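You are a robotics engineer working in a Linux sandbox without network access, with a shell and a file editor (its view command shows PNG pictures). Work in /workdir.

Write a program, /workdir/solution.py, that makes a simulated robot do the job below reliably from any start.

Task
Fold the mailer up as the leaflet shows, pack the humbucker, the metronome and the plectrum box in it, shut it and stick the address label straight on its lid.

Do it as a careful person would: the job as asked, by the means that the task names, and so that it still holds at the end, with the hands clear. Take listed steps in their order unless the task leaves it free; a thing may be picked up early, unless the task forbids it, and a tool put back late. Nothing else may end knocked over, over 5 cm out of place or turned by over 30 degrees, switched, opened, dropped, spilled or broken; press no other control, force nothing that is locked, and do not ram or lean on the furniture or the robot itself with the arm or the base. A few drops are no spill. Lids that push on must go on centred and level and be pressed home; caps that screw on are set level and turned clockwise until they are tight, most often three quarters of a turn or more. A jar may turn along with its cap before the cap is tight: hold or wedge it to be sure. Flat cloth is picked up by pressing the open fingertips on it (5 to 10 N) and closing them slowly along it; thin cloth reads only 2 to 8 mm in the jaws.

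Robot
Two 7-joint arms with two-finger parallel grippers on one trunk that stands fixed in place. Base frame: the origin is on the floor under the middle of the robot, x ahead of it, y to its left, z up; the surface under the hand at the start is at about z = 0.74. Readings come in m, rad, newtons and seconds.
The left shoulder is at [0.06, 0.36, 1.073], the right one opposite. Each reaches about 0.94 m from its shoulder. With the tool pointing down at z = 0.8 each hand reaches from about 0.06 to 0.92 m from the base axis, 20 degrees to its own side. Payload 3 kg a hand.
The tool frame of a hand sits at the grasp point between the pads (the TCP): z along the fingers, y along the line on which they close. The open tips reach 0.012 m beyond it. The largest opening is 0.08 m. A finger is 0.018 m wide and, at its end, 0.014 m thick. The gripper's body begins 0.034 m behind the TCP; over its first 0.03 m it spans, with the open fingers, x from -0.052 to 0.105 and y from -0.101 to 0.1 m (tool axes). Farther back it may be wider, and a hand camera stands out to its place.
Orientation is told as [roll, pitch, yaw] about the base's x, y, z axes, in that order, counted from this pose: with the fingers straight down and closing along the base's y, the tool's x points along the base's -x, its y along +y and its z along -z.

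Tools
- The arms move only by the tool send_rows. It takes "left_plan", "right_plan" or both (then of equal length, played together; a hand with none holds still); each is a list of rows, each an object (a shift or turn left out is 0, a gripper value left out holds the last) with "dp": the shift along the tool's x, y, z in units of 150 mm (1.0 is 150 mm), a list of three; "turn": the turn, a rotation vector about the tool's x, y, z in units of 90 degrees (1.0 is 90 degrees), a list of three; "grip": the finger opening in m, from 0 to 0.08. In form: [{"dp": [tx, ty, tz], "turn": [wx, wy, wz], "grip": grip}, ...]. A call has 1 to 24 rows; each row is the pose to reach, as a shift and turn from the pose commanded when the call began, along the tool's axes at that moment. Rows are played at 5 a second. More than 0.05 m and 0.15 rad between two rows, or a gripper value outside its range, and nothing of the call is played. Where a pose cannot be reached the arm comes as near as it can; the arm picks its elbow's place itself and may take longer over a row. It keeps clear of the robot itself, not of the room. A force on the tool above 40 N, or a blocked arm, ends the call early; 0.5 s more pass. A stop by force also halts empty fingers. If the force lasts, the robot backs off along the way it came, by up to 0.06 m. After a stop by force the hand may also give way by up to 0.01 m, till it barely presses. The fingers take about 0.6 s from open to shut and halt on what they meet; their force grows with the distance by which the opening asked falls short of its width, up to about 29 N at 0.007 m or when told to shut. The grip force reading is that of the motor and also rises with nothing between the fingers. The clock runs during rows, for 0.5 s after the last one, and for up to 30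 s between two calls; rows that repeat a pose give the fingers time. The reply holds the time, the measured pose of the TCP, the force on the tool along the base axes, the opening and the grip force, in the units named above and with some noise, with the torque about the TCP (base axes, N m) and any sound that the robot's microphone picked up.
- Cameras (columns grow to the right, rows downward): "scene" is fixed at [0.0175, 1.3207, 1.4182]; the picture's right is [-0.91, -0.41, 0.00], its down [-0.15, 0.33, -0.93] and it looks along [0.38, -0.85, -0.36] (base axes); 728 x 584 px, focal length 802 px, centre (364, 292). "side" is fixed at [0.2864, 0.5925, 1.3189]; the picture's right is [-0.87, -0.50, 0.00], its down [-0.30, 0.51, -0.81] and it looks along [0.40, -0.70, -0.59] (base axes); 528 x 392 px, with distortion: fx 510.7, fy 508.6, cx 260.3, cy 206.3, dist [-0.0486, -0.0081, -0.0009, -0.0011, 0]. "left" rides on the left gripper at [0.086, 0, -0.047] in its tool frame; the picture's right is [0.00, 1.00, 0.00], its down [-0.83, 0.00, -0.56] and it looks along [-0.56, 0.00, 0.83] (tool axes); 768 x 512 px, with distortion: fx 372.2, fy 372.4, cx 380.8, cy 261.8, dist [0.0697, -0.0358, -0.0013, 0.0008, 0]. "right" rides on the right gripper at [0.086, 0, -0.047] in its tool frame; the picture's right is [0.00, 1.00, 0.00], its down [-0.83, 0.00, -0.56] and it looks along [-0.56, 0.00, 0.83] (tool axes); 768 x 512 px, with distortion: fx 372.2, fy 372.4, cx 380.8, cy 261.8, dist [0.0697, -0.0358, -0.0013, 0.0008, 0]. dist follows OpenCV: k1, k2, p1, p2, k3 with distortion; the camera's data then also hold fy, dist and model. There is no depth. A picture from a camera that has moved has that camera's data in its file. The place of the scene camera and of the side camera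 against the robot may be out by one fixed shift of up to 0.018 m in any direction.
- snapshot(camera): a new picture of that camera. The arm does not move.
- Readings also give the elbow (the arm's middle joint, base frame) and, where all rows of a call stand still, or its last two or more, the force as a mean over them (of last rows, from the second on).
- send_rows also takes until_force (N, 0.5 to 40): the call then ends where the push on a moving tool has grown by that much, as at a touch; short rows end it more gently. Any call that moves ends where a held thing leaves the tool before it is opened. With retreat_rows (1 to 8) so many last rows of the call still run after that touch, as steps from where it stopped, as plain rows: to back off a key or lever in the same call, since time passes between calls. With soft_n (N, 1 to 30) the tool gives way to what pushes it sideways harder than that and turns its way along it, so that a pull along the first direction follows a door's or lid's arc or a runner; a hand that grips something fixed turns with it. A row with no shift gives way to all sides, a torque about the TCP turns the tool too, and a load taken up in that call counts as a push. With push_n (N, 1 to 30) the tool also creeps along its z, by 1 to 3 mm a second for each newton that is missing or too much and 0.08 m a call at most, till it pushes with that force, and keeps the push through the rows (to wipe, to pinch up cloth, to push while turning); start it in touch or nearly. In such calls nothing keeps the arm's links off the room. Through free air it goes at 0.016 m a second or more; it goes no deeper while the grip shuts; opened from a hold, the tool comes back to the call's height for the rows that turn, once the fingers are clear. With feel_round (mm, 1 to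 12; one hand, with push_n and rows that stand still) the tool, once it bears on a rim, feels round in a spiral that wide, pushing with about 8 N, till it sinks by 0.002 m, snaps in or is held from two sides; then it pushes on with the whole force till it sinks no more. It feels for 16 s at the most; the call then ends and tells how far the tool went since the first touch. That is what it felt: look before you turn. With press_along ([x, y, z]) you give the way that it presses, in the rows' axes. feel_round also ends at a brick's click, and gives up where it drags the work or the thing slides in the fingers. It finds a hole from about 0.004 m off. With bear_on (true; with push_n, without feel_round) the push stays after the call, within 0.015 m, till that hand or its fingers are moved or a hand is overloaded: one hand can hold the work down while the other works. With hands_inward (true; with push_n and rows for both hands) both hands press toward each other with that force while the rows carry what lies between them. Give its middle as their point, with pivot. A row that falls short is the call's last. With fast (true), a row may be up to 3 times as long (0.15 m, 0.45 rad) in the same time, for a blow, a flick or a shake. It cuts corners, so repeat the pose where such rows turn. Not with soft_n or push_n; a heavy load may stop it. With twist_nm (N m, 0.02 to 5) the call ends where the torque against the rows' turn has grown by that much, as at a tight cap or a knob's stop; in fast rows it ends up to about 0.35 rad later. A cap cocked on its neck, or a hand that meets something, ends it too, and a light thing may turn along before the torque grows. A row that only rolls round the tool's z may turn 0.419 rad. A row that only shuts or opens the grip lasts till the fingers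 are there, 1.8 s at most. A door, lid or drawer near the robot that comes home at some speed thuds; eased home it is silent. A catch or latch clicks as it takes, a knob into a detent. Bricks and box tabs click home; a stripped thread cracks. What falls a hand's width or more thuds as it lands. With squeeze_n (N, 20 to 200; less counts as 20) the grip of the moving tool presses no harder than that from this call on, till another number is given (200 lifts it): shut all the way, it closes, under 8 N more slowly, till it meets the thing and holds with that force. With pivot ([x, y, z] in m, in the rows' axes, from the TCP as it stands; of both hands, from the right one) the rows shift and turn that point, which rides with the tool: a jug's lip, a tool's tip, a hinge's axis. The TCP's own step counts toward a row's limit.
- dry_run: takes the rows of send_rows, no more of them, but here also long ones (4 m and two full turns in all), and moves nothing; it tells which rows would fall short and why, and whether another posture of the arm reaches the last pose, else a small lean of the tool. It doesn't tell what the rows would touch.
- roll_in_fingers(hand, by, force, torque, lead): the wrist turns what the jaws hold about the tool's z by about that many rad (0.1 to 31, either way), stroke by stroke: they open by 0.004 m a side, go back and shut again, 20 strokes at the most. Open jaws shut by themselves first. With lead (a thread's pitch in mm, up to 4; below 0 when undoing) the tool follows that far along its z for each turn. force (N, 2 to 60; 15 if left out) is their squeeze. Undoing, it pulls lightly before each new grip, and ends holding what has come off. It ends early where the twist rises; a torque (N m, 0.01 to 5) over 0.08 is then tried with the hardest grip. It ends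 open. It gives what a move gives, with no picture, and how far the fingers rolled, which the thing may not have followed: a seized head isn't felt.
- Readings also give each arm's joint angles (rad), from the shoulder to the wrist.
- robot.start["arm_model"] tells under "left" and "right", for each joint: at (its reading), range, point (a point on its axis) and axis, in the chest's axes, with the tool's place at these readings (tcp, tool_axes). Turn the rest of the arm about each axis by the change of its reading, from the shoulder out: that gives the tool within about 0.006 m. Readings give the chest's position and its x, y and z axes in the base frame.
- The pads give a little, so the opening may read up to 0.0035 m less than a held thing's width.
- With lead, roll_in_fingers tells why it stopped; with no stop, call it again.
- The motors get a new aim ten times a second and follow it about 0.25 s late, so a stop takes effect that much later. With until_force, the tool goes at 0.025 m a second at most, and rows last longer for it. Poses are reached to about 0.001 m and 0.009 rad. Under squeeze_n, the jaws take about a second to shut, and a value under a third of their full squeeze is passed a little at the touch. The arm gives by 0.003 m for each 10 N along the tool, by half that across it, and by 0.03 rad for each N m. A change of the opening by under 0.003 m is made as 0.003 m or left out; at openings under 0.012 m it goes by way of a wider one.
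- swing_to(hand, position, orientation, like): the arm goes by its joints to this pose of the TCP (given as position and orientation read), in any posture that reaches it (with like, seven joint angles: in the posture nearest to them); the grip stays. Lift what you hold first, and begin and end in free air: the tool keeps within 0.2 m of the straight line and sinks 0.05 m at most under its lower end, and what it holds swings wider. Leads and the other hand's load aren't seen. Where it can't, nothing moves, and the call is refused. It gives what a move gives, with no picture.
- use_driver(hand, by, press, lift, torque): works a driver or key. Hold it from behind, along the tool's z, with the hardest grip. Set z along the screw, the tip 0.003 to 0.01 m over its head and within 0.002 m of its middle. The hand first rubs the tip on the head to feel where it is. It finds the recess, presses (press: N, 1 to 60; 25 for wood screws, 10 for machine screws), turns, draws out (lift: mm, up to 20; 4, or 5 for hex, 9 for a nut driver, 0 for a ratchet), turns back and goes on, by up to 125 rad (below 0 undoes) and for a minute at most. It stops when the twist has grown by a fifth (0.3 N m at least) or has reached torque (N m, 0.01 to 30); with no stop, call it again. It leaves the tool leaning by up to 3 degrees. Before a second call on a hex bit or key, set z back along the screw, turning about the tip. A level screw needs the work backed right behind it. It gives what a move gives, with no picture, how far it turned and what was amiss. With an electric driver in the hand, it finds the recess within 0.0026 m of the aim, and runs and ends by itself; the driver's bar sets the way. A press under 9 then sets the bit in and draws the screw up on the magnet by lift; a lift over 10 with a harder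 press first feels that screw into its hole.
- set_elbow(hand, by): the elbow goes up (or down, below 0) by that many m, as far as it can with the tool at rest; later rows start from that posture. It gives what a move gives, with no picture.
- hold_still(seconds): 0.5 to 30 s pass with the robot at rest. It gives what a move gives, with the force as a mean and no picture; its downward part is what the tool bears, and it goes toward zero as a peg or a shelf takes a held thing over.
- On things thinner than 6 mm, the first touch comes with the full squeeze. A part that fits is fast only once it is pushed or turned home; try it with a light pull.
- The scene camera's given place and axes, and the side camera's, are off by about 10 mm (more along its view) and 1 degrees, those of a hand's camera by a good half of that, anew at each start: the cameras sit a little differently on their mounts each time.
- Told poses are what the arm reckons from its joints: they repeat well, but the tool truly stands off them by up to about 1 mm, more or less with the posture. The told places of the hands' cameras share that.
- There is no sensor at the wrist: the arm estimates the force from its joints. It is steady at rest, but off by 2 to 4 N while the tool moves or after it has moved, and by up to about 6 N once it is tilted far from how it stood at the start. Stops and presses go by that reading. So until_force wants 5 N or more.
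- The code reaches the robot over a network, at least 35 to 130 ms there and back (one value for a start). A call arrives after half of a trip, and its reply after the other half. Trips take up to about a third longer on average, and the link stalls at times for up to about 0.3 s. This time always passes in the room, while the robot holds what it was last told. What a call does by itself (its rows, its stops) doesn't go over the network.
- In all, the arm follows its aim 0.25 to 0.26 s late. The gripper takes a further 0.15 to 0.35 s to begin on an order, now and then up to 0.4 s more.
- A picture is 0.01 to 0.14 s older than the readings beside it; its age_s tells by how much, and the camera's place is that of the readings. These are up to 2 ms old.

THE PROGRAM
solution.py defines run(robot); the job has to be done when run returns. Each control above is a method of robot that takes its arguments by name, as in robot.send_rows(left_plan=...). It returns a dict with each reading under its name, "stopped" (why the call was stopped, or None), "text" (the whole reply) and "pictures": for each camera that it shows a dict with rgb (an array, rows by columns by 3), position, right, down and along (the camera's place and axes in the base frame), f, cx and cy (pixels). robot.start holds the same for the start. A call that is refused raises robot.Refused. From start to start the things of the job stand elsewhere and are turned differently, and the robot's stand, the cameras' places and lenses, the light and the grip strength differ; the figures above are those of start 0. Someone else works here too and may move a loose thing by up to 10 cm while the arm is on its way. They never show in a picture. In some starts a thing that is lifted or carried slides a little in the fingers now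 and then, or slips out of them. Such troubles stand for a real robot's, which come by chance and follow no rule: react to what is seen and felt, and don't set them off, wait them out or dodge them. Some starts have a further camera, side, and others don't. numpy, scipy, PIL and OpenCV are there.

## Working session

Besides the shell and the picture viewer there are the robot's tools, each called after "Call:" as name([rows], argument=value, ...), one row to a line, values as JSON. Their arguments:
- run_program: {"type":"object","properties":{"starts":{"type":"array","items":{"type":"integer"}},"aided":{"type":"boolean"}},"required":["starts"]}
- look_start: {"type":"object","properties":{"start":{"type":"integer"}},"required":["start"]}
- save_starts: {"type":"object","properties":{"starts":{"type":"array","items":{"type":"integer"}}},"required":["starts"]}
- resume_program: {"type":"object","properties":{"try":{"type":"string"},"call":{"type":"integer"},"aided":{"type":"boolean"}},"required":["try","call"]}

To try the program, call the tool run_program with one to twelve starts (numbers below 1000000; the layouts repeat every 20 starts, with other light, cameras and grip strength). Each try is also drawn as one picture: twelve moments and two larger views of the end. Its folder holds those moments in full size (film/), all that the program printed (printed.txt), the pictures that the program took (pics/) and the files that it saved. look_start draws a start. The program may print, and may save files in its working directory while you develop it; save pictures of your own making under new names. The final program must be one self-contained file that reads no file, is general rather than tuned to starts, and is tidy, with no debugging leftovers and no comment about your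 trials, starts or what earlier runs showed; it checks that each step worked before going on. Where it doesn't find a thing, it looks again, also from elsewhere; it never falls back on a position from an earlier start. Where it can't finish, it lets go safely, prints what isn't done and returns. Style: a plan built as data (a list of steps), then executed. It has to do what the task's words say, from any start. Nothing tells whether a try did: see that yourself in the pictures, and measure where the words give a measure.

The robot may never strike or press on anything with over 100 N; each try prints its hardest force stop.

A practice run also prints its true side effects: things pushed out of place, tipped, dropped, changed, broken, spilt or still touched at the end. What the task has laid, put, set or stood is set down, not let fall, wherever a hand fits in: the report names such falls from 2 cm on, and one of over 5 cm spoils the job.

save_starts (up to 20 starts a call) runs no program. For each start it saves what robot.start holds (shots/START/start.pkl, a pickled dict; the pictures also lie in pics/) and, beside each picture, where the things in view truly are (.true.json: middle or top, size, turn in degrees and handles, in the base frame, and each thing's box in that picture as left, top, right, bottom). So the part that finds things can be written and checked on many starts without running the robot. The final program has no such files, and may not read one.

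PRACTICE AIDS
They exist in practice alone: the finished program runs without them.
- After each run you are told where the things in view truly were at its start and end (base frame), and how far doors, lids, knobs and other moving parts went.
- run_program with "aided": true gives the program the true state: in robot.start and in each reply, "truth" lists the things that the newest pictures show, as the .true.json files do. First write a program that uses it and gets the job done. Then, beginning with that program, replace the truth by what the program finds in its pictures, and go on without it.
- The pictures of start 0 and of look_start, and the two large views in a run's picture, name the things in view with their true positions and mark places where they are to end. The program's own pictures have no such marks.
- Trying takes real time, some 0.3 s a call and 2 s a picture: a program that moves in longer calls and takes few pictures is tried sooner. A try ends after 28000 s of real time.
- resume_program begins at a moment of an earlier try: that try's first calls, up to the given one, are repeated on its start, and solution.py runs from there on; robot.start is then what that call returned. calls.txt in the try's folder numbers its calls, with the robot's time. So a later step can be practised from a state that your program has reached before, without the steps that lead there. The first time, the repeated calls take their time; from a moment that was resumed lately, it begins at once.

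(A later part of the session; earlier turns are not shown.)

```bash
cd /workdir; cat src/a_geometry.py src/b_arms.py src/e_job.py
```

```text
"""Fold a roll-end mailer, pack three things in it, shut it and label it.

Lengths are in mm and angles in degrees, except where they go to or come from the robot.
The mailer's frame has its origin under the middle of its floor: u runs along the front wall
(to the right, seen from the front), v towards the lid and z up.
"""
import itertools
import math
import re
from collections import namedtuple
from contextlib import contextmanager, suppress
from functools import partial

import cv2
import numpy as np
from scipy.optimize import least_squares
from scipy.spatial.transform import Rotation

HANDS = ("left", "right")
TABLE_Z = 740.0
TIP = 12.0                      # how far the fingertips reach beyond the TCP
DOWN = np.diag([-1.0, 1.0, -1.0])

Pose = namedtuple("Pose", "p R grip", defaults=(None,))


class Trouble(Exception):
    """A step did not go as it should."""


# ---------------------------------------------------------------- geometry

def vec(*values):
    return np.array(values, float)


def unit(angle):
    return vec(math.cos(math.radians(angle)), math.sin(math.radians(angle)))


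def bearing(d):
    return math.degrees(math.atan2(d[1], d[0]))


def wrap(angle, period=360):
    return (angle + period / 2) % period - period / 2


def turn(axis, angle=1.0):
    """Rotation by angle about axis, whose length scales the angle."""
    return cv2.Rodrigues(np.asarray(axis, float) * math.radians(angle))[0]


def spin(angle):
    return turn((0, 0, 1), angle)


def rotvec(R):
    return Rotation.from_matrix(R).as_rotvec()


def blend(table, x):
    """Interpolate the columns of a table at the value x of its first one."""
    table = np.array(table, float)
    return [np.interp(x, table[:, 0], column) for column in table[:, 1:].T]


def swivel(pose, centre, axis, angle):
    Q = turn(axis, angle)
    return Pose(centre + Q @ (pose.p - centre), Q @ pose.R, pose.grip)


def raised(pose, height):
    return pose._replace(p=pose.p + vec(0, 0, height))


class Frame:
    """A place on the table. With side -1 it is mirrored: u then counts to the left."""

    def __init__(self, x, y, yaw, side=1):
        self.x, self.y, self.yaw, self.side = x, y, yaw, side
        self.origin, self.axes = vec(x, y, TABLE_Z), spin(yaw)
        self.hand, self.other = HANDS[::-side]

    def seen_from(self, side):
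        return Frame(self.x, self.y, self.yaw, side)

    def point(self, u, v, z):
        return self.origin + self.axes @ vec(self.side * u, v, z)

    def local(self, p):
        return (np.asarray(p) - self.origin) @ self.axes * (self.side, 1, 1)

    def at(self, point, camera, lean=0, to=0, x=0, y=0, back=0, grip=None):
        """The pose that puts a point of the fingertips' plane (x, y in the tool) on point.

        The camera's side of the hand faces the bearing camera, the hand leans by lean towards
        the bearing to, and it is drawn back along its fingers by back.
        """
        if self.side < 0:
            camera, to = 180 - camera, 180 - to
        R = self.axes @ turn((*unit(to + 90), 0), lean) @ spin(camera + 180) @ DOWN
        return Pose(self.point(*point) - R @ vec(x, self.side * y, TIP + back), R, grip)


def robot_frame(side):
    """The robot's own place, as a frame: u counts out to that side and v ahead."""
    return Frame(0, 0, -90, side)


# ---------------------------------------------------------------- arms

# Arm postures: joint angles of an arm that points straight ahead with its hand unturned.
POSTURES = {
    "upright": (0.3, 0.4, -0.3, 2.3, 0.0, 0.8, 0.0),
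    "lean back": (-0.6, 0.4, 0.6, 2.6, -1.9, 0.55, 1.9),
    "lean in": (0.0, 0.4, 0.0, 2.5, -1.6, 0.6, 1.6),
    "lean out": (0.9, 0.5, -0.7, 2.4, 1.7, 0.4, -1.7),
}
SHOULDER = vec(60, -360, 1073)


def split(R, hand):
    """An orientation as a lean vector and a heading within the wrist's range, in rad."""
    up = -R[:, 2]
    axis = vec(-up[1], up[0], 0)
    size = np.linalg.norm(axis)
    lean = axis * math.atan2(size, up[2]) / max(size, 1e-9)
    level = cv2.Rodrigues(-lean)[0] @ R @ DOWN
    side = 1 if hand == "right" else -1
    heading = (side * math.atan2(level[1, 0], level[0, 0]) + 2.2) % (2 * math.pi) - 2.2
    return np.append(lean, side * heading)


def join(parts):
    return cv2.Rodrigues(parts[:3])[0] @ spin(math.degrees(parts[3])) @ DOWN


def skeleton(model, angles):
    """The tool's pose and the places of the joints, in the chest's frame (m), at these joint angles."""
    R, shift, joints = np.eye(3), np.zeros(3), []
    for at, point, axis, angle in zip(model["at"], model["point"], model["axis"], angles):
        joints.append(R @ point + shift)
        Q = turn(R @ axis, math.degrees(angle - at))
        R, shift = Q @ R, Q @ (shift - joints[-1]) + joints[-1]
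    return Pose(R @ model["tcp"] + shift, R @ np.transpose(model["tool_axes"])), np.array(joints)


class Arms:
    """Moves the hands through poses given in the base frame."""

    def __init__(self, robot):
        self.robot, self.reading, self.clicked = robot, robot.start, False
        self.aim = {hand: self.pose(hand) for hand in HANDS}

    def call(self, control, **arguments):
        try:
            reply = getattr(self.robot, control)(**arguments)
        except self.robot.Refused as refusal:
            raise Trouble(f"{control} was refused: {refusal}") from None
        if "left_position" in reply:
            self.reading = reply
        self.clicked |= "click" in reply["text"]
        return reply

    def pose(self, hand):
        R = Rotation.from_euler("xyz", self.reading[hand + "_orientation"]).as_matrix()
        return Pose(vec(*self.reading[hand + "_position"]) * 1000, R @ DOWN)

    def force(self, hand):
        return vec(*self.reading[hand + "_ft_force"])

    def opening(self, hand):
        return self.reading[hand + "_gripper_width"] * 1000

    def sync(self, *hands):
        self.aim.update({hand: self.pose(hand) for hand in hands})

    def wait(self, seconds):
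        self.call("hold_still", seconds=seconds)

    def rows(self, paths, step):
        """Cut the paths into rows of equal number that the arms can play."""
        rows = {hand: [] for hand in paths}
        last = {hand: self.aim[hand] for hand in paths}
        for i in range(max(map(len, paths.values()))):
            goal = {hand: path[min(i, len(path) - 1)] for hand, path in paths.items()}
            start = {hand: split(last[hand].R, hand) for hand in paths}
            change = {hand: split(goal[hand].R, hand) - start[hand] for hand in paths}
            count = math.ceil(max(
                max(np.linalg.norm(goal[hand].p - last[hand].p) / step,
                    np.linalg.norm(change[hand]) / 0.12,
                    np.linalg.norm(rotvec(last[hand].R.T @ goal[hand].R)) / 0.12)
                for hand in paths) - 1e-6)
            for t in np.linspace(0, 1, max(count, 1) + 1)[1:]:
                for hand in paths:
                    p = last[hand].p + (goal[hand].p - last[hand].p) * t
                    rows[hand].append(Pose(p, join(start[hand] + change[hand] * t), goal[hand].grip))
            last = goal
        return rows

    def plan(self, hand, poses):
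        p, R, _ = self.aim[hand]
        plan = []
        for pose in poses:
            row = {"dp": (R.T @ (pose.p - p) / 150).tolist(),
                   "turn": (rotvec(R.T @ pose.R) / (math.pi / 2)).tolist()}
            if pose.grip is not None:
                row["grip"] = float(np.clip(pose.grip, 0, 80)) / 1000
            plan.append(row)
        return plan

    def both(self, paths, step=30, **options):
        """Play a path for each hand named. Tells whether a touch that was asked for ended it."""
        rows = self.rows(paths, step)
        while any(rows.values()):
            plans = {hand + "_plan": self.plan(hand, poses[:24]) for hand, poses in rows.items()}
            reply = self.call("send_rows", **plans, **options)
            stopped = reply["stopped"] or ""
            if "left the tool" in stopped:
                done = int(re.search(r"row (\d+)", reply["text"]).group(1)) - 1
                count = len(next(iter(rows.values())))
                rows = {hand: rows.get(hand, [self.aim[hand]] * count)[done:] for hand in HANDS}
                self.sync(*HANDS)
                rows = self.rows(rows, step)
                continue
            for hand, poses in rows.items():
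                self.aim[hand] = poses[:24][-1]._replace(grip=None)
                del poses[:24]
            if stopped or "out of reach" in reply["text"]:
                self.sync(*paths)
                if "as much as was asked" in stopped:
                    return True
                raise Trouble(stopped or "a pose is out of reach")
        return False

    def go(self, hand, *poses, **options):
        return self.both({hand: poses}, **options)

    def grip(self, hand, opening):
        self.go(hand, self.aim[hand]._replace(grip=opening))

    def pinch(self, hand, card):
        self.grip(hand, 0)
        if not 1.2 < self.opening(hand) < 5:
            raise Trouble(card + " is not in the fingers")

    def joints_for(self, hand, pose, posture):
        """Joint angles like the posture's that reach the pose, off their limits and with the elbow kept in."""
        model, side = self.robot.start["arm_model"][hand], 1 if hand == "right" else -1
        low, high = np.transpose(model["range"])
        azimuth = math.radians(bearing(pose.p[:2] * (1, side) - SHOULDER[:2]))
        like = POSTURES[posture] + vec(azimuth, 0, 0, 0, 0, 0, azimuth - side * split(pose.R, hand)[3])

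        def misfit(angles):
            tool, joints = skeleton(model, angles)
            return np.hstack([300 * (tool.p - (pose.p - (0, 0, SHOULDER[2])) / 1000), 100 * rotvec(tool.R @ pose.R.T),
                              2 * np.maximum(0.35 - np.minimum(angles - low, high - angles), 0),
                              30 * np.maximum(-0.39 - side * joints[2:4, 1], 0), 0.3 * (angles - like)])

        return least_squares(misfit, np.clip(like, low + 0.1, high - 0.1), bounds=(low, high), max_nfev=40).x

    def swing(self, hand, pose, posture="upright"):
        """Go to a pose in free air by the joints, to end in the posture named."""
        like = self.joints_for(hand, pose, posture)
        other = HANDS[hand == "left"]
        for _ in range(3):
            stopped = self.call("swing_to", hand=hand, position=(pose.p / 1000).tolist(), like=like.tolist(),
                                orientation=Rotation.from_matrix(pose.R @ DOWN).as_euler("xyz").tolist())["stopped"]
            if not stopped:
                break
            aim = self.aim[other]
            self.sync(*HANDS)
            if "left the tool" not in stopped:
                raise Trouble(stopped)
            self.go(other, aim)
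        self.wait(0.5)
        self.sync(hand)
        self.go(hand, pose)

    def travel(self, hand, pose):
        """Go to a pose high over the bench. Rows let the elbow wander, so wide turns are swung."""
        if np.linalg.norm(rotvec(self.aim[hand].R.T @ pose.R)) < 0.5:
            self.go(hand, pose, step=45)
            off = self.reading[hand + "_joint angles"] - self.joints_for(hand, pose, "upright")
            if self.reading[hand + "_elbow"][1] > -0.4 and np.abs(off).max() < 0.8:
                return
        self.swing(hand, pose)


# ---------------------------------------------------------------- the state of the job

class Room:
    """A map of how far each spot of the bench is from anything in the way."""

    CELL = 4
    SPOTS = np.insert(np.mgrid[100:1000:CELL, -700:700:CELL], 2, TABLE_Z, 0).transpose(1, 2, 0).astype(float)

    def __init__(self, blocked):
        self.blocked = blocked
        outside, inside = (cv2.distanceTransform(np.uint8(mask), cv2.DIST_L2, 5) for mask in (~blocked, blocked))
        self.distance = np.minimum(outside - inside, 250) * self.CELL

    @classmethod
    def cells(cls, points):
        return (points - cls.SPOTS[0, 0])[..., 1::-1] / cls.CELL

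    @classmethod
    def under(cls, solids):
        mask = np.zeros(cls.SPOTS.shape[:2], np.uint8)
        for solid in solids:
            cv2.fillConvexPoly(mask, cv2.convexHull(np.int32(cls.cells(solid) + 0.5)), 1)
        return mask > 0

    def with_(self, solids):
        return Room(self.blocked | self.under(solids))

    def crowding(self, points, places, margin):
        """For each place of a shape, how deep its points come into the margin round what is in the way."""
        x, y, yaw = vec(*places).T[..., None]
        spots = (points[:, 0] + 1j * points[:, 1]) * np.exp(1j * np.radians(yaw)) + x + 1j * y
        spots = np.dstack([spots.real, spots.imag, 0 * spots.real])
        return np.maximum(margin - sample(self.distance, self.cells(spots)), 0).max(1)


class Job:
    """The robot and what it knows of the bench."""

    def __init__(self, robot):
        self.arms = Arms(robot)
        self.cameras = {}
        self.place, self.angles = None, {}      # of the mailer
        self.items, self.label = {}, None       # where they were last seen
        self.edge, self.sites = None, {}
        self.room = self.bulky = None           # all that is in the way, and the bulky part of it
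        self.locked = set()                     # the creases that tabs hold
        self.packed, self.labelled = set(), False

    def box(self, side=1):
        return Frame(*self.place, side)

    def view(self, hand):
        picture = self.arms.call("snapshot", camera=hand)["pictures"][hand]
        if hand not in self.cameras:
            self.cameras[hand] = Camera(picture)
        return View(self.cameras[hand], picture, self.arms.opening(hand))

    def views_from(self, poses):
        for hand, pose in poses.items():
            self.arms.travel(hand, pose)
        self.arms.wait(0.5)
        return [self.view(hand) for hand in poses]

    def match(self, views, changed):
        """The mailer's best fit to the views: as expected, with other angles at the creases changed, or moved."""
        loose = [name for name in self.angles if name in SPRINGY or name in changed]
        fits = [fit_mailer(views, self.place, self.angles, loose)]
        if fits[0][2] < 0.86:
            for place in (fits[0][0], find_mailer(views, self.place, (126, 126, 45), self.angles)):
                fits.append(fit_mailer(views, place, find_angles(views, place, self.angles, changed), loose))
        return max(fits, key=lambda fit: fit[2])

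    def look(self, *changed):
        """Find the mailer from both ends."""
        views, changed = [], [name for name in changed if name not in self.locked]
        self.angles = {**dict.fromkeys(changed, 0), **self.angles}
        for ahead, height, enough in ((0, 230, 0.8), (-70, 300, 0.77), (60, 340, 0.68)):
            ends = [Frame(*self.place[:2], -90, side) for side in (-1, 1)]
            views += self.views_from({end.hand: station(end, ahead, height) for end in ends})
            place, angles, share = self.match(views, changed)
            if share > enough:
                moved = np.hypot(*(place - self.place)[:2]) > 60
                self.place, self.angles = place, angles
                return self.look(*changed) if moved else None
        raise Trouble("the mailer does not look as it should")

    def glance(self, hand):
        """Check on the mailer and its lid from where that hand waits. Tells whether it has stayed in place."""
        place, angles, share = self.match([self.view(hand)], ["lid"])
        stayed = np.linalg.norm((place - self.place) * (1, 1, 2)) < 12
        if share > 0.5:
            self.angles["lid"] = angles["lid"]
            self.place = self.place if stayed else place
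        return share > 0.5 and stayed

    def back_off(self):
        """Let go gently and take both hands up and away, as far as each will go."""
        arms = self.arms
        for hand in HANDS:
            with suppress(Trouble):
                arms.sync(hand)
                pose = arms.aim[hand]
                back = pose._replace(p=pose.p - 60 * pose.R[:, 2])
                arms.go(hand, raised(pose, 3)._replace(grip=arms.opening(hand) + 45))
                arms.go(hand, raised(back, 10), raised(back, max(1000 - back.p[2], 10)), step=15)
        for side in (-1, 1, -1):
            with suppress(Trouble):
                arms.swing(robot_frame(side).hand, robot_frame(side).at((240, 480, 290), -90, grip=80))


def station(end, ahead=0, height=230):
    """Where a hand waits and looks, beside its end of the mailer."""
    pose = end.at((200, ahead, height), 0, grip=80)
    pose.p[0] = max(pose.p[0], 450)
    return pose
```

```bash
cd /workdir; cat src/f_bench.py src/x_dev.py; cat tr.sh
```

```text
# ---------------------------------------------------------------- making room and laying out the blank

# Views of the bench: fingertips, bearing of the camera, lean and its bearing, in the robot's frame.
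SURVEY = [((200, 430, 330), -90, 18, 90), ((230, 560, 300), -160, 0, 0), ((170, 450, 190), -50, 0, 0),
          ((170, 520, 260), 0, 0, 0), ((190, 560, 290), 70, 0, 0)]
SECOND_SURVEY = [((330, 560, 330), -90, 10, 90), ((130, 600, 300), -60, 0, 0),
                 ((300, 450, 290), 0, 20, 180), ((260, 640, 290), 40, 0, 0)]
OVERHANG = 75                   # the floor's middle lies this far in from the edge while the lid is levered up
SKIM = 1.8                      # height of fingertips that catch the flat blank's edge and stay off the table
GRIP_Z, CARRY_Z = 5, 36         # height of the fingertips as they take an item, and as they carry it
MIDDLE = vec(0, 36, 0)          # the blank turns about this point
BLANK = fringe(folded({}), 1, count=90)

# For each stage: where the mailer best stands, and the oblongs round it that it and the hands sweep
# at the height of the items and at the height of the bulky things.
Site = namedtuple("Site", "x y low high")
END_LOW = [(-352, 105, -62, 10), (-292, 105, 10, 55), (-300, -100, 55, 110), (-312, -115, 110, 146), (-186, -125, 146, 183)]
END_HIGH = [(-365, 212, -110, 60), (-230, 200, -165, -110), (-312, -100, 60, 148), (-240, -125, 148, 225)]
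SITES = {
    "front": Site(None, 40, [(-212, 212, -105, 105), (-130, 205, 105, 270)], [(-316, 212, -105, 105), (-130, 233, 105, 280)]),
    "left": Site(510, 10, END_LOW + [(105, 212, -62, 62)], END_HIGH),
    "right": Site(510, 120, *([(-u1, -u0, v0, v1) for u0, u1, v0, v1 in areas] for areas in (END_LOW, END_HIGH))),
    "packing": Site(510, 60, [(-105, 105, -55, 55)], [(-260, 260, -110, 130), (-230, 230, 130, 185)]),
}


def patches(areas):
    return [prism(oblong(*area), 0, 0) for area in areas]


def carpet(length, width):
    """Points all over an oblong."""
    return np.insert(np.mgrid[-0.5:0.5:7j, -0.5:0.5:7j].reshape(2, -1).T * (length, width), 2, 0, 1)


def item_at(name, place, margin=0):
    return placed(block(ITEMS[name].length + 2 * margin, ITEMS[name].width + 2 * margin, 0, 0), *place)


def neighbours(job, name):
    return [item_at(other, place) for other, place in job.items.items() if other != name]


def survey(job):
    """Look round, set the cameras right by the blank, and find everything."""
    views = []
    for poses in (SURVEY, SECOND_SURVEY):
        for pose in poses:
            views += job.views_from({robot_frame(side).hand: robot_frame(side).at(*pose, grip=80) for side in (-1, 1)})
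        place = find_mailer(views[:2] + views[-4:-2], (520, -30, 0), (240, 250, 180), {})
        job.place, share = calibrate(views, [job.cameras[hand] for hand in HANDS], place)
        job.items = {name: find_item(views[::2], name, (560, 200), (320, 260)) for name in ITEMS}
        job.label = find_feeder(views[1::2], (520, -360, -90), (260, 200, 90))
        if share > 0.5 and job.label is not None and all(place is not None for place in job.items.values()):
            break
    else:
        raise Trouble("not everything of the job is in sight")
    job.edge = find_edge(views)
    map_bench(job, views)


def map_bench(job, views):
    """Note what is in the way, and choose the sites."""
    clear, seen = (sum(view.read(colour, Room.SPOTS) for view in views) for colour in ("table", "seen"))
    loose = Room.under(mailer_at(job.place, {}) + [item_at(name, place, 16) for name, place in job.items.items()])
    free = morph(loose, cv2.MORPH_DILATE, 5)
    free |= (clear > 0.55 * seen + 0.1) | (Room.SPOTS[..., 0] < job.edge + 12)
    taken = ~free | Room.under([placed(FEEDER, *job.label)])
    job.room = Room(morph(taken, cv2.MORPH_CLOSE, 15))
    job.bulky = Room(morph(morph(taken, cv2.MORPH_CLOSE, 3), cv2.MORPH_OPEN, 9))
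    for name, site in SITES.items():
        best = vec(site.x or job.edge + OVERHANG, site.y, -90)
        places = grid(best, (55 if site.x else 0, 70, 0), (5, 5, 1))
        places = places[places[:, 0] > job.edge + 68]
        low, high = (fringe(patches(areas), 1, count=140) for areas in (site.low, site.high))
        cost = 2 * job.room.crowding(low, places, 5) + 6 * job.bulky.crowding(high, places, 10)
        job.sites[name] = places[np.argmin(cost + np.linalg.norm(places - best, axis=1))]


def find_feeder(views, centre, reach):
    """The place of the label that the feeder holds out."""
    return find_label(views, centre, reach, FEEDER_TOP, [("dark", vec((-30, 50, 75), (0, 70, 75), (30, 50, 75)))])


def routes(job, goal):
    """Ways of the blank to goal, the least crowded first: it is shifted, turned and shifted again."""
    start, end = (vec(*placed(MIDDLE, *place)[:2], place[2]) for place in (job.place, goal))
    angle = wrap(end[2] - start[2])
    ways = []
    for angle in [angle] + [angle - math.copysign(360, angle)] * int(abs(angle) > 130):
        for via in [start, end, *grid((max(job.edge + 180, 480), 0, 0), (60, 100, 0), (20, 20, 1))]:
            stops = vec(start, (*via[:2], start[2]), (*via[:2], start[2] + angle), (*end[:2], start[2] + angle))
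            lengths = np.linalg.norm(np.diff(stops, axis=0) * (1, 1, 3), axis=1)
            way = np.vstack([np.linspace(a, b, math.ceil(length / 14) + 1)[1:] for a, b, length in zip(stops, stops[1:], lengths)])
            way = vec(*[(*placed(-MIDDLE, *place)[:2], place[2]) for place in way])
            cramped = max(430 - via[0], job.edge + 130 - via[0], 0) * abs(angle) / 4
            ways.append((np.sum(job.room.crowding(BLANK, way, 25) ** 2) + lengths.sum() + cramped, way))
    return [way for _, way in sorted(ways, key=lambda way: way[0])]


def cage(place, corner, headings, z, gap):
    """Poses with the fingertips, all but shut, in two opposite corners between an ear and a side wall.

    The signs in corner tell which of them the right hand takes.
    """
    poses = {}
    for side, hand in zip((-1, 1), HANDS):
        c, s = np.abs(unit(side * headings[hand] - 90 - place[2]))
        tip = side * vec(*corner) * (142.2 + 16.5 * c + 9 * s + gap, 52.8 + 9 * c + 16.5 * s + gap)
        x, y, _ = Frame(*place).point(*tip, 0)
        poses[hand] = robot_frame(side).at((-side * y, x, z), headings[hand] - 90, grip=5)
    return poses


def cage_reach(job, way, corner, heading, margin):
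    """For each hand, how many places of the way it can follow with that heading."""
    poses = [cage(place, corner, dict.fromkeys(HANDS, heading), 0, 6) for place in way]
    left, right = (vec(*[pose[hand].p[:2] for pose in poses]) for hand in HANDS)
    counts = {}
    for side, hand, tips in zip((-1, 1), HANDS, (left, right)):
        x, y = (tips * (1, side) - SHOULDER[:2]).T
        fits = (left - right)[:, 1] > 50
        inset = tips[:, 0] - job.edge       # a tip that has left the table must not run into its edge
        fits &= (np.minimum.accumulate(inset) > -6) | (inset < -19) | (np.diff(inset, prepend=inset[0]) <= 0)
        fits &= (np.hypot(x, y) > 295) & (x > 170) & (np.degrees(np.arctan2(y, x)) - heading < 106)
        fits &= job.bulky.crowding(HAND, np.insert(tips, 2, 180 + side * heading, 1), margin) == 0
        counts[hand] = np.append(fits, False).argmin()
    return counts


def next_leg(job, goal):
    """The hold that takes the blank farthest on its way, and that part of the way."""
    ways, legs = routes(job, goal)[:10], []
    for margin, way in itertools.product((4, -2, -8), ways):
        way = [job.place, *way]
        for corner in ((1, -1), (1, 1), (-1, 1), (-1, -1)):
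            reach = {heading: cage_reach(job, way, corner, heading, margin) for heading in (0, 90, -90, 45, -45)}
            count = min(max(counts[hand] for counts in reach.values()) for hand in HANDS)
            headings = {hand: next(heading for heading in reach if reach[heading][hand] >= count) for hand in HANDS}
            legs.append((corner, headings, way[:count]))
        if any(len(leg[2]) >= min(4, len(way)) for leg in legs):
            break
    return max(legs, key=lambda leg: len(leg[2]))


def lay_out_blank(job):
    """Move the flat blank between two fingertips until it lies square at the table's edge."""
    arms = job.arms

    def move(*stages, **options):
        poses = [cage(place, corner, headings, z, gap) for place, z, gap in stages]
        arms.both({hand: [pose[hand] for pose in poses] for hand in HANDS}, **options)

    job.look()
    goal = job.sites["front"]
    for _ in range(10):
        if blank_is_laid_out(job):
            return
        corner, headings, way = next_leg(job, goal)
        if len(way) < 2:
            raise Trouble("there is no room for the hands at the blank")
        move((way[0], 90, 6), (way[0], 10, 6), (way[0], 3.5, 6), step=45)
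        move((way[0], SKIM, 6), step=0.8)
        move(*[(place, SKIM, 0.8) for place in way], step=14, until_force=16)
        job.place = reached = min(way, key=lambda place: sum(
            np.linalg.norm(pose.p - arms.aim[hand].p) for hand, pose in cage(place, corner, headings, SKIM, 0.8).items()))
        move(*[(reached, SKIM, 6)] * 3, (reached, 12, 6), (reached, 120, 6))
        job.look()
        if np.allclose(reached[:2], goal[:2]):
            lag = reached - job.place
            goal = job.sites["front"] + np.clip((*lag[:2], wrap(lag[2])), -4, 4)


def blank_is_laid_out(job):
    x, y, yaw = job.place - job.sites["front"]
    return abs(x) < 3.5 and abs(y) < 8 and abs(wrap(yaw)) < 2.2


def over(place, z, shift=0, grip=None):
    """The left hand over an item, to close across it, with the fingertips at z.

    Close to the shoulder the hand can only point down when it is low, so higher up it keeps farther out.
    """
    pose = Frame(*place).at((0, 0, z), 180, x=-shift, grip=grip)
    out = pose.p[:2] - SHOULDER[:2] * (1, -1)
    pose.p[:2] += out * max(np.interp(z, (CARRY_Z, 80), (0, 300)) / np.linalg.norm(out) - 1, 0)
    return pose


def in_reach(places):
    """Which of these places the left hand can stand over."""
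    return (np.linalg.norm(places[:, :2] * (1, -1) - SHOULDER[:2], axis=1) > 320) & (np.abs(places[:, 2] + 30) < 110)


def hand_room(job):
    """What the left hand's body has to keep clear of while it handles the items."""
    return job.bulky.with_([placed(solid, *job.sites["packing"]) for solid in patches([(-135, 135, 35, 100), (-100, 100, -55, 55)])])


def present_room(job):
    return hand_room(job) if job.locked else job.bulky


def grasps(place):
    """The item's place, named with each turn that the wrist can take it in."""
    x, y, yaw = place
    return vec(*[(x, y, angle) for angle in (yaw % 180 - 180, yaw % 180) if -150 < angle < 82] or [(x, y, yaw % 180)])


def grasp(room, place):
    places = grasps(place)
    return places[np.argmin(room.crowding(HAND, places + (0, 0, 180), 15) + np.abs(places[:, 2] + 30) / 50)]


def sight(job, name):
    """Find an item from straight above. Where it is no longer there, look round for it."""
    room, left = present_room(job), robot_frame(-1)
    for _ in range(3):
        place = grasp(room, job.items[name])
        x, y, _ = place
        stances = [over(place, 170, grip=80), left.at((max(y, 150), min(x, 700), 300), -40, grip=80),
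                   left.at((220, 520, 330), -90, grip=80), left.at((300, 520, 300), 20, grip=80)]
        for stance, reach in zip(stances, (130, 130, 320, 320)):
            found = find_item(job.views_from({"left": stance}), name, (x, y), (reach, reach))
            if found is not None:
                break
        else:
            break
        job.items[name] = grasp(room, found)
        if stance is stances[0] and np.hypot(*(found - place)[:2]) < 40:
            return
    if found is None:
        raise Trouble(f"the {name} is not in sight")


def draw_clear(job, name):
    """Take an item the other way round and slide it to where the hand fits across it."""
    arms, item, place, room = job.arms, ITEMS[name], job.items[name], present_room(job)
    turned, shifts = grasp(room, place + (0, 0, 90)), grid((0, 0, 0), (90, 90, 0), (10, 10, 1))
    others = job.room.with_(neighbours(job, name) + mailer_at(job.place, job.angles))
    cost = sum(room.crowding(HAND, stand + shifts + (0, 0, 180), 12) for stand in (place, turned))
    cost += others.crowding(carpet(item.length, item.width + 52), place + shifts, 10)
    cost += 50 * ~in_reach((place + shifts) * (1, 1, 0))
    shift = shifts[np.argmin(10 * cost + np.linalg.norm(shifts, axis=1))]
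    arms.travel("left", over(turned, 170, grip=item.length + 20))
    arms.go("left", over(turned, 80), over(turned, CARRY_Z), step=45)
    if not arms.go("left", over(turned, 11), step=3, until_force=8):
        arms.grip("left", 0)
        arms.go("left", over(turned, 14), over(turned + shift, 14), over(turned + shift, 11.5), step=10)
        arms.grip("left", arms.opening("left") + 14)
        job.items[name] = place + shift


def pick(job, name, shift):
    """Close the fingers on an item, shift from its middle towards the camera.

    Where there is little room for the hand straight above, it stands aside and the fingers sweep the item under it.
    """
    arms, width, blocked = job.arms, ITEMS[name].width, False
    asides = np.linspace(-1, 1, 13) * min(12, (72 - width) / 2)
    for attempt in range(6):
        rise(arms)
        sight(job, name)
        if job.locked and (np.abs(job.box().local(job.items[name])[:2]) < (100, 55)).all():
            raise Trouble(f"the {name} lies on or in the box")
        stands = job.items[name] + np.outer(asides, (*unit(job.items[name][2] + 90), 0))
        crowding = present_room(job).crowding(HAND, stands + (0, 0, 180), 6)
        crowding += Room(Room.under(neighbours(job, name))).crowding(carpet(18, width + 52), [job.items[name]], 8)
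        best = np.argmin(crowding + np.abs(asides) / 4)
        if blocked or crowding[best] > 4 and attempt < 2:
            draw_clear(job, name)
            blocked = False
            continue
        place = stands[best]
        arms.go("left", over(place, 80, shift, width + 18 + 2 * abs(asides[best])), over(place, CARRY_Z, shift), step=45)
        blocked = arms.go("left", over(place, GRIP_Z, shift), step=3, until_force=8)
        if not blocked:
            arms.grip("left", 0)
            if holds(job, name):
                job.items[name] = place
                return
            arms.grip("left", max(arms.opening("left"), width) + 14)
    raise Trouble(f"the {name} could not be picked up")


def holds(job, name):
    return abs(job.arms.opening("left") - ITEMS[name].width + 1) < 5


def hand_place(arms):
    pose = arms.aim["left"]
    return vec(*pose.p[:2], math.degrees(split(pose.R, "left")[3]))


def rise(arms):
    """Take the left hand up from the items."""
    z = arms.aim["left"].p[2] - TIP - TABLE_Z
    if z < 160:
        arms.go("left", *[over(hand_place(arms), height) for height in (CARRY_Z, 80, 170) if height > z], step=45)


def low_way(job, name, goal):
    """The item's way to the goal, by the spot that keeps it and the hand clearest."""
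    start = job.items[name]
    lid = Room(Room.under([solid for solid in mailer_at(job.place, job.angles) if solid[:, 2].max() > TABLE_Z + 70]))
    others = Room(Room.under(neighbours(job, name)))

    def cost(via):
        places = np.vstack([np.linspace(start, via, 10), np.linspace(via, goal, 10)]) + (0, 0, 180)
        length = np.linalg.norm(np.diff(places, axis=0), axis=1).sum()
        return length + np.sum(job.bulky.crowding(HAND, places, 10) / 2 + lid.crowding(HAND, places, 30) ** 2
                               + job.bulky.crowding(carpet(70, 90), places, 15) ** 2
                               + others.crowding(carpet(ITEMS[name].length, ITEMS[name].width), places, 10)
                               + np.maximum(job.edge + 40 - places[:, 0], 0))

    vias = grid((*(start + goal)[:2] / 2, -30), (100, 100, 100), (20, 20, 25))
    return [start, min([(start + goal) / 2, *vias[in_reach(vias)]], key=cost), goal]


def carry(job, name, shift, goal):
    """Pick an item up and carry it low to the goal. Tells whether it is still in the fingers."""
    pick(job, name, shift)
    for place in low_way(job, name, goal):
        job.arms.go("left", over(place, CARRY_Z, shift))
        if not holds(job, name):
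            job.items[name] = (job.items[name] + place) / 2
            return False
        job.items[name] = place
    return True


def put_down(job, name):
    """Lower what the left hand still holds onto the table, and let go."""
    arms = job.arms
    if arms.opening("left") > 10:
        arms.go("left", over(hand_place(arms), GRIP_Z - 0.5), step=3, until_force=8)
    arms.grip("left", max(arms.opening("left"), ITEMS[name].width) + 14)
    rise(arms)


def hindrance(job, name, places):
    """How far an item at each of these places would be in the way, or hard to get at later."""
    item, sites = ITEMS[name], job.sites
    needed = [placed(solid, *sites[site]) for site in SITES for solid in patches(SITES[site].low)]
    needed += [solid for stop in routes(job, sites["front"])[0][::2] for solid in mailer_at(stop, {})]
    needed.append(np.vstack([placed(block(424, 110, 0, 0), *sites[site]) for site in ("front", "left")]))
    return (Room(Room.under(needed)).crowding(carpet(item.length, item.width), places, 12)
            + hand_room(job).crowding(HAND, places + (0, 0, 180), 8))


def parking(job, name):
    """The best place for an item to wait."""
    item, place = ITEMS[name], job.items[name]
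    places = grid((570, 290, -30), (260, 130, 95), (10, 10, 22.5))
    places = places[(places[:, 0] > job.edge + 60) & in_reach(places)]
    room = job.room.with_(neighbours(job, name) + mailer_at(job.place, {}))
    cost = hindrance(job, name, places) + room.crowding(carpet(item.length, item.width), places, 10)
    cost += room.crowding(carpet(20, item.width + 52), places, 8)
    fingers = [placed(block(20, ITEMS[other].width + 52, 0, 0), *job.items[other]) for other in ITEMS if other != name]
    cost += Room(Room.under(fingers)).crowding(carpet(item.length, item.width), places, 10)
    return places[np.argmin(40 * cost + np.linalg.norm((places - place)[:, :2], axis=1) + np.maximum(places[:, 0] - 740, 0) * 2)]


def in_the_way(job, name):
    return hindrance(job, name, grasps(job.items[name])).min()


def room_is_made(job):
    return all(in_the_way(job, name) < 16 for name in ITEMS)


def make_room(job):
    """Move the items that lie where the blank or the hands will go."""
    for name in sorted(ITEMS, key=lambda name: -job.items[name][0]):
        for _ in range(6):
            if in_the_way(job, name) <= 6:
                break
            arrived = carry(job, name, 0, parking(job, name))
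            put_down(job, name)
            sight(job, name)
            if arrived:
                break



# ================= development hooks
import pickle, time, os, traceback
np.set_printoptions(precision=1, suppress=True, linewidth=200)
CANDIDATES = [("063_start1", 10), ("063_start5", 5)]   # (folder, step)
RESUME = None
LAST = 99
TRUTH = {}; CALLS = [0]; LOG = []
_call = Arms.call
def call(self, control, **a):
    CALLS[0] += 1
    reply = _call(self, control, **a)
    for t in reply.get("truth") or []: TRUTH[t["name"]] = t
    note = reply["stopped"] or ""
    if "click" in reply["text"] or "thud" in reply["text"]: note += " " + re.search(r"heard.*", reply["text"]).group(0)
    if "out of reach" in reply["text"]: note += " " + " / ".join(l for l in reply["text"].split("\n") if "reach" in l)[:400]
    who = "/".join(f.name for f in traceback.extract_stack()[:-1] if f.name not in ("_run_module_as_main", "_run_code", "both", "go", "run", "carry_out", "guarded", "check", "<module>", "<lambda>"))[-60:]
    if note and "as much as" not in note: print(f"   [{CALLS[0]}] {who}: {note}")
    r = self.reading
    with open("trace.txt", "a") as f:
        f.write(f"{CALLS[0]} {control} {who} t={r['time']} " + " ".join(f"{h[0].upper()} p{vec(*r[h+'_position'])*1000} F{vec(*r[h+'_ft_force'])} w{r[h+'_gripper_width']*1000:.1f} q{np.round(r[h+'_joint angles'],2).tolist()}" for h in HANDS) + f" {note}\n")
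    return reply
Arms.call = call
def tp(name):
    t = TRUTH.get(name); return None if t is None else vec(t["centre"][0]*1000, t["centre"][1]*1000, t.get("yaw", 0))
short = lambda k: "".join(w[0] for w in k.split())
def report(job):
    if job.place is None: return
    m = tp("mailer"); s = f"   mailer {job.place}" + (f" err {job.place - m}" if m is not None else "")
    s += " " + " ".join(f"{short(k)}{v:.0f}/{TRUTH.get('mailer ' + k, {}).get('now', float('nan')):.0f}" for k, v in job.angles.items())
    print(s + " | " + " ".join(f"{short(k[7:])}/{t['now']:.0f}" for k, t in TRUTH.items() if k[:7] == "mailer " and k[7:] not in job.angles and t.get("now", 0) > 3))
def report_items(job):
    print("   " + " ".join(f"{k[:4]} {p} true {tp(k)}" for k, p in [*job.items.items(), ("address label", job.label)]))
_label_in_hand = label_in_hand
def label_in_hand(job, spot):
    try: out = _label_in_hand(job, spot); print("   label in hand", out, "meant", vec(spot.x, spot.y, spot.yaw)); return out
    finally: print("   true label", {k: v for k, v in TRUTH.get("address label", {}).items() if k in ("centre", "yaw", "tilt", "foot_top_z")})
_find_label_on_lid = find_label_on_lid
def find_label_on_lid(job):
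    out = _find_label_on_lid(job); print("   label on lid", out, {k: v for k, v in TRUTH.get("address label", {}).items() if k in ("centre", "yaw", "tilt", "foot_top_z")}); return out
_fit_mailer = fit_mailer
def fit_mailer(*a):
    out = _fit_mailer(*a); print(f"   share {out[2]:.2f}") if out[2] < .86 else 0; return out
_carry_out = carry_out
def carry_out(job, step):
    i = next(i for i, s in enumerate(PLAN) if s is step)
    if RESUME and i < RESUME[1] or i > LAST: return i <= LAST
    if RESUME and i == RESUME[1]:
        state, CALLS[0] = pickle.load(open(f"/workdir/runs/{RESUME[0]}/state{i}.pkl", "rb"))
        for k, v in state.items():
            if k == "cameras": v = {h: Camera.__new__(Camera) for h in v}; [v[h].__dict__.update(state[k][h]) for h in v]
            if k in ("room", "bulky") and v is not None: v = Room(v)
            setattr(job, k, v)
        CALLS[0] += 1
    state = {k: v for k, v in job.__dict__.items() if k != "arms"}
    state.update(cameras={h: c.__dict__ for h, c in job.cameras.items()}, room=job.room and job.room.blocked, bulky=job.bulky and job.bulky.blocked)
    pickle.dump((state, CALLS[0]), open(f"state{i}.pkl", "wb"))
    print(f"== {i} {step.aim} (call {CALLS[0]}, t {job.arms.reading['time']:.0f})")
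    try:
        return _carry_out(job, step)
    finally:
        report(job)
        if step.action in (survey, make_room, pack, stick_label, press_label): report_items(job)
        if step.action is survey: print("   edge", job.edge, job.sites, [c.error for c in job.cameras.values()])
_run = run
def run(robot):
    global RESUME
    if robot.start["time"] > 1:
        def off(c):
            n = pickle.load(open(f"/workdir/runs/{c[0]}/state{c[1]}.pkl", "rb"))[1]
            line = next(l for l in open(f"/workdir/runs/{c[0]}/trace.txt") if l.startswith(f"{n} "))
            return abs(float(re.search(r"t=([\d.]+)", line).group(1)) - robot.start["time"])
        RESUME = min(CANDIDATES, key=off); print("resuming", RESUME, off(RESUME))
        model = pickle.load(open("/workdir/shots/1/start.pkl", "rb"))["arm_model"]
        fresh = robot.hold_still(seconds=0.5); robot.start.update(fresh, arm_model=model)
    try: _run(robot)
    except Exception: print(traceback.format_exc())
    print(" " * 3000)
#!/bin/bash
# tr.sh run from to [q]: trace lines
sed -n "$2,$3p" runs/$1/trace.txt | grep -v 'snapshot' | sed 's/  */ /g; s/\[ /[/g; s/send_rows //; s/ (the readings.*//; s/stopped in/STOP/' | if [ -z "$4" ]; then sed 's/ q\[[^]]*\]//g'; else cat; fi | cut -c1-260
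```

```bash
cd /workdir; for r in runs/084_start205 runs/084_start206 runs/084_start210 runs/084_start201; do echo "##### $r"; grep -v "^==\|^   mailer\|^   humb\|share\|true label\|^ *$\|   edge" $r/printed.txt | cut -c1-220; done; ls runs/084_start205 runs/084_start205/pics | head -120
```

```text
##### runs/084_start205
   [282] fold_end/lock_end/square_up: stopped in row 3 (left hand): the held thing left the tool; the commanded pose is now the measured one
   [349] fold_end/lock_end/square_up: stopped in row 5 (left hand): the held thing left the tool; the commanded pose is now the measured one
   [359] fold_end/lock_end/square_up: stopped in row 3 (left hand): the held thing left the tool; the commanded pose is now the measured one
   [417] fold_end/lock_end/square_up: stopped in row 5 (left hand): the held thing left the tool; the commanded pose is now the measured one
   [427] fold_end/lock_end/square_up: stopped in row 3 (left hand): the held thing left the tool; the commanded pose is now the measured one
   [438] fold_end/lock_end:  heard: click
   [491] fold_end/lock_end: stopped in row 5 (right hand): the held thing left the tool; the commanded pose is now the measured one
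   [493] fold_end/lock_end:  heard: click
Trouble while trying to fold the lid's left wing: the front wall is not in the fingers
Trouble while trying to fold the lid's left wing: the front wall is not in the fingers
   [703] fold_wing/take_front_wall: stopped in row 6 (right hand): the force on the tool passed its limit at 40 N (the readings are from after the stop); the commanded pose is now the measured one
Trouble while trying to fold the lid's left wing: stopped in row 6 (right hand): the force on the tool passed its limit at 40 N (the readings are from after the stop); the commanded pose is now the measured one
Not done: fold the lid's left wing, fold the lid's right wing, crease the tuck flap, fold the tuck flap, shut the lid, lay the label on the lid, press the label on straight
##### runs/084_start206
   [234] fold_end/lock_end:  heard: click
   [294] fold_end/lock_end:  heard: click
   [539] shut_lid: stopped in row 2 (right hand): the held thing left the tool; the commanded pose is now the measured one
   [569] stick_label/peel_label: stopped in row 15 (right hand): the force on the tool passed its limit at 40 N (the readings are from after the stop); the commanded pose is now the measured one
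Trouble while trying to lay the label on the lid: stopped in row 15 (right hand): the force on the tool passed its limit at 40 N (the readings are from after the stop); the commanded pose is now the measured one
   label on lid None {}
   label in hand [510.6  36.3 -86.5] meant [510.   41.2 -90.2]
   label in hand [510.6  42.  -90.8] meant [509.7  46.1 -93.9]
   label on lid [ 516.5   44.3 -105.6] {}
   label on lid [ 516.5   44.3 -105.6] {}
   label on lid [ 516.8   44.6 -105.5] {}
   label on lid [ 516.9   44.5 -105.5] {}
   label on lid [ 517.1   44.8 -105.4] {}
   label on lid [ 517.3   44.8 -105.4] {}
   label on lid [ 517.7   45.1 -105.4] {}
Not done: press the label on straight
##### runs/084_start210
   [66] make_room/carry: stopped in row 5 (left hand): the held thing left the tool; the commanded pose is now the measured one
   [117] lay_out_blank/move: stopped in row 15 (right hand): the force on the tool passed its limit at 40 N (the readings are from after the stop); the commanded pose is now the measured one
Trouble while trying to lay out the blank: stopped in row 15 (right hand): the force on the tool passed its limit at 40 N (the readings are from after the stop); the commanded pose is now the measured one
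   [274] fold_end/lock_end:  heard: click
   [326] fold_end/lock_end: stopped in row 10 (right hand): the held thing left the tool; the commanded pose is now the measured one
   [328] fold_end/lock_end:  heard: click
   [357] pack/fetch/carry: stopped in row 8 (left hand): the held thing left the tool; the commanded pose is now the measured one
   [367] pack/fetch/carry: stopped in row 2 (left hand): the held thing left the tool; the commanded pose is now the measured one
   [602] shut_lid: stopped in row 2 (right hand): the held thing left the tool; the commanded pose is now the measured one
   [604] shut_lid: stopped in row 1 (right hand): the held thing left the tool; the commanded pose is now the measured one
   [607] shut_lid: stopped in row 1 (right hand): the held thing left the tool; the commanded pose is now the measured one
   label in hand [514.2  40.5 -85.7] meant [513.4  43.9 -90. ]
   label in hand [513.2  43.6 -90.3] meant [512.8  47.4 -94.3]
   label on lid [508.3  47.8 -95.1] {}
   label on lid [508.3  47.8 -95.1] {}
   label on lid [508.9  48.2 -95.1] {}
The mailer is packed, shut and labelled.
##### runs/084_start201
   [221] fold_end/lock_end:  heard: click
   [274] fold_end/lock_end: stopped in row 3 (right hand): the held thing left the tool; the commanded pose is now the measured one
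   [281] fold_end/lock_end:  heard: click
   [523] shut_lid: stopped in row 1 (right hand): the held thing left the tool; the commanded pose is now the measured one
   [526] shut_lid: stopped in row 1 (right hand): the held thing left the tool; the commanded pose is now the measured one
   label in hand [519.6  44.9 -89.2] meant [518.2  45.1 -90.7]
   label on lid [522.2  47.7 -90.6] {}
   label on lid [522.2  47.7 -90.6] {}
   label on lid [522.2  47.9 -90.5] {}
The mailer is packed, shut and labelled.
runs/084_start205:
calls.txt
film
film.png
pics
printed.txt
solution.py
state0.pkl
state1.pkl
state10.pkl
state11.pkl
state12.pkl
state2.pkl
state3.pkl
state4.pkl
state5.pkl
state6.pkl
state7.pkl
state8.pkl
state9.pkl
trace.txt

runs/084_start205/pics:
000_left.json
000_left.png
000_right.json
000_right.png
000_scene.json
000_scene.png
000_side.json
000_side.png
004_left.json
004_left.png
005_right.json
005_right.png
015_left.json
015_left.png
016_right.json
016_right.png
026_left.json
026_left.png
027_right.json
027_right.png
037_left.json
037_left.png
038_right.json
038_right.png
047_left.json
047_left.png
048_right.json
048_right.png
054_left.json
054_left.png
064_left.json
064_left.png
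070_left.json
070_left.png
076_left.json
076_left.png
091_left.json
091_left.png
097_left.json
097_left.png
103_left.json
103_left.png
109_left.json
109_left.png
115_left.json
115_left.png
121_left.json
121_left.png
135_left.json
135_left.png
141_left.json
141_left.png
155_left.json
155_left.png
162_left.json
162_left.png
163_right.json
163_right.png
177_left.json
177_left.png
178_right.json
178_right.png
192_left.json
192_left.png
193_right.json
193_right.png
214_left.json
214_left.png
215_right.json
215_right.png
240_left.json
240_left.png
241_right.json
241_right.png
266_left.json
266_left.png
267_right.json
267_right.png
279_left.json
279_left.png
280_right.json
280_right.png
369_left.json
369_left.png
370_right.json
370_right.png
441_left.json
441_left.png
442_right.json
442_right.png
502_left.json
502_left.png
503_right.json
503_right.png
561_left.json
561_left.png
562_right.json
```

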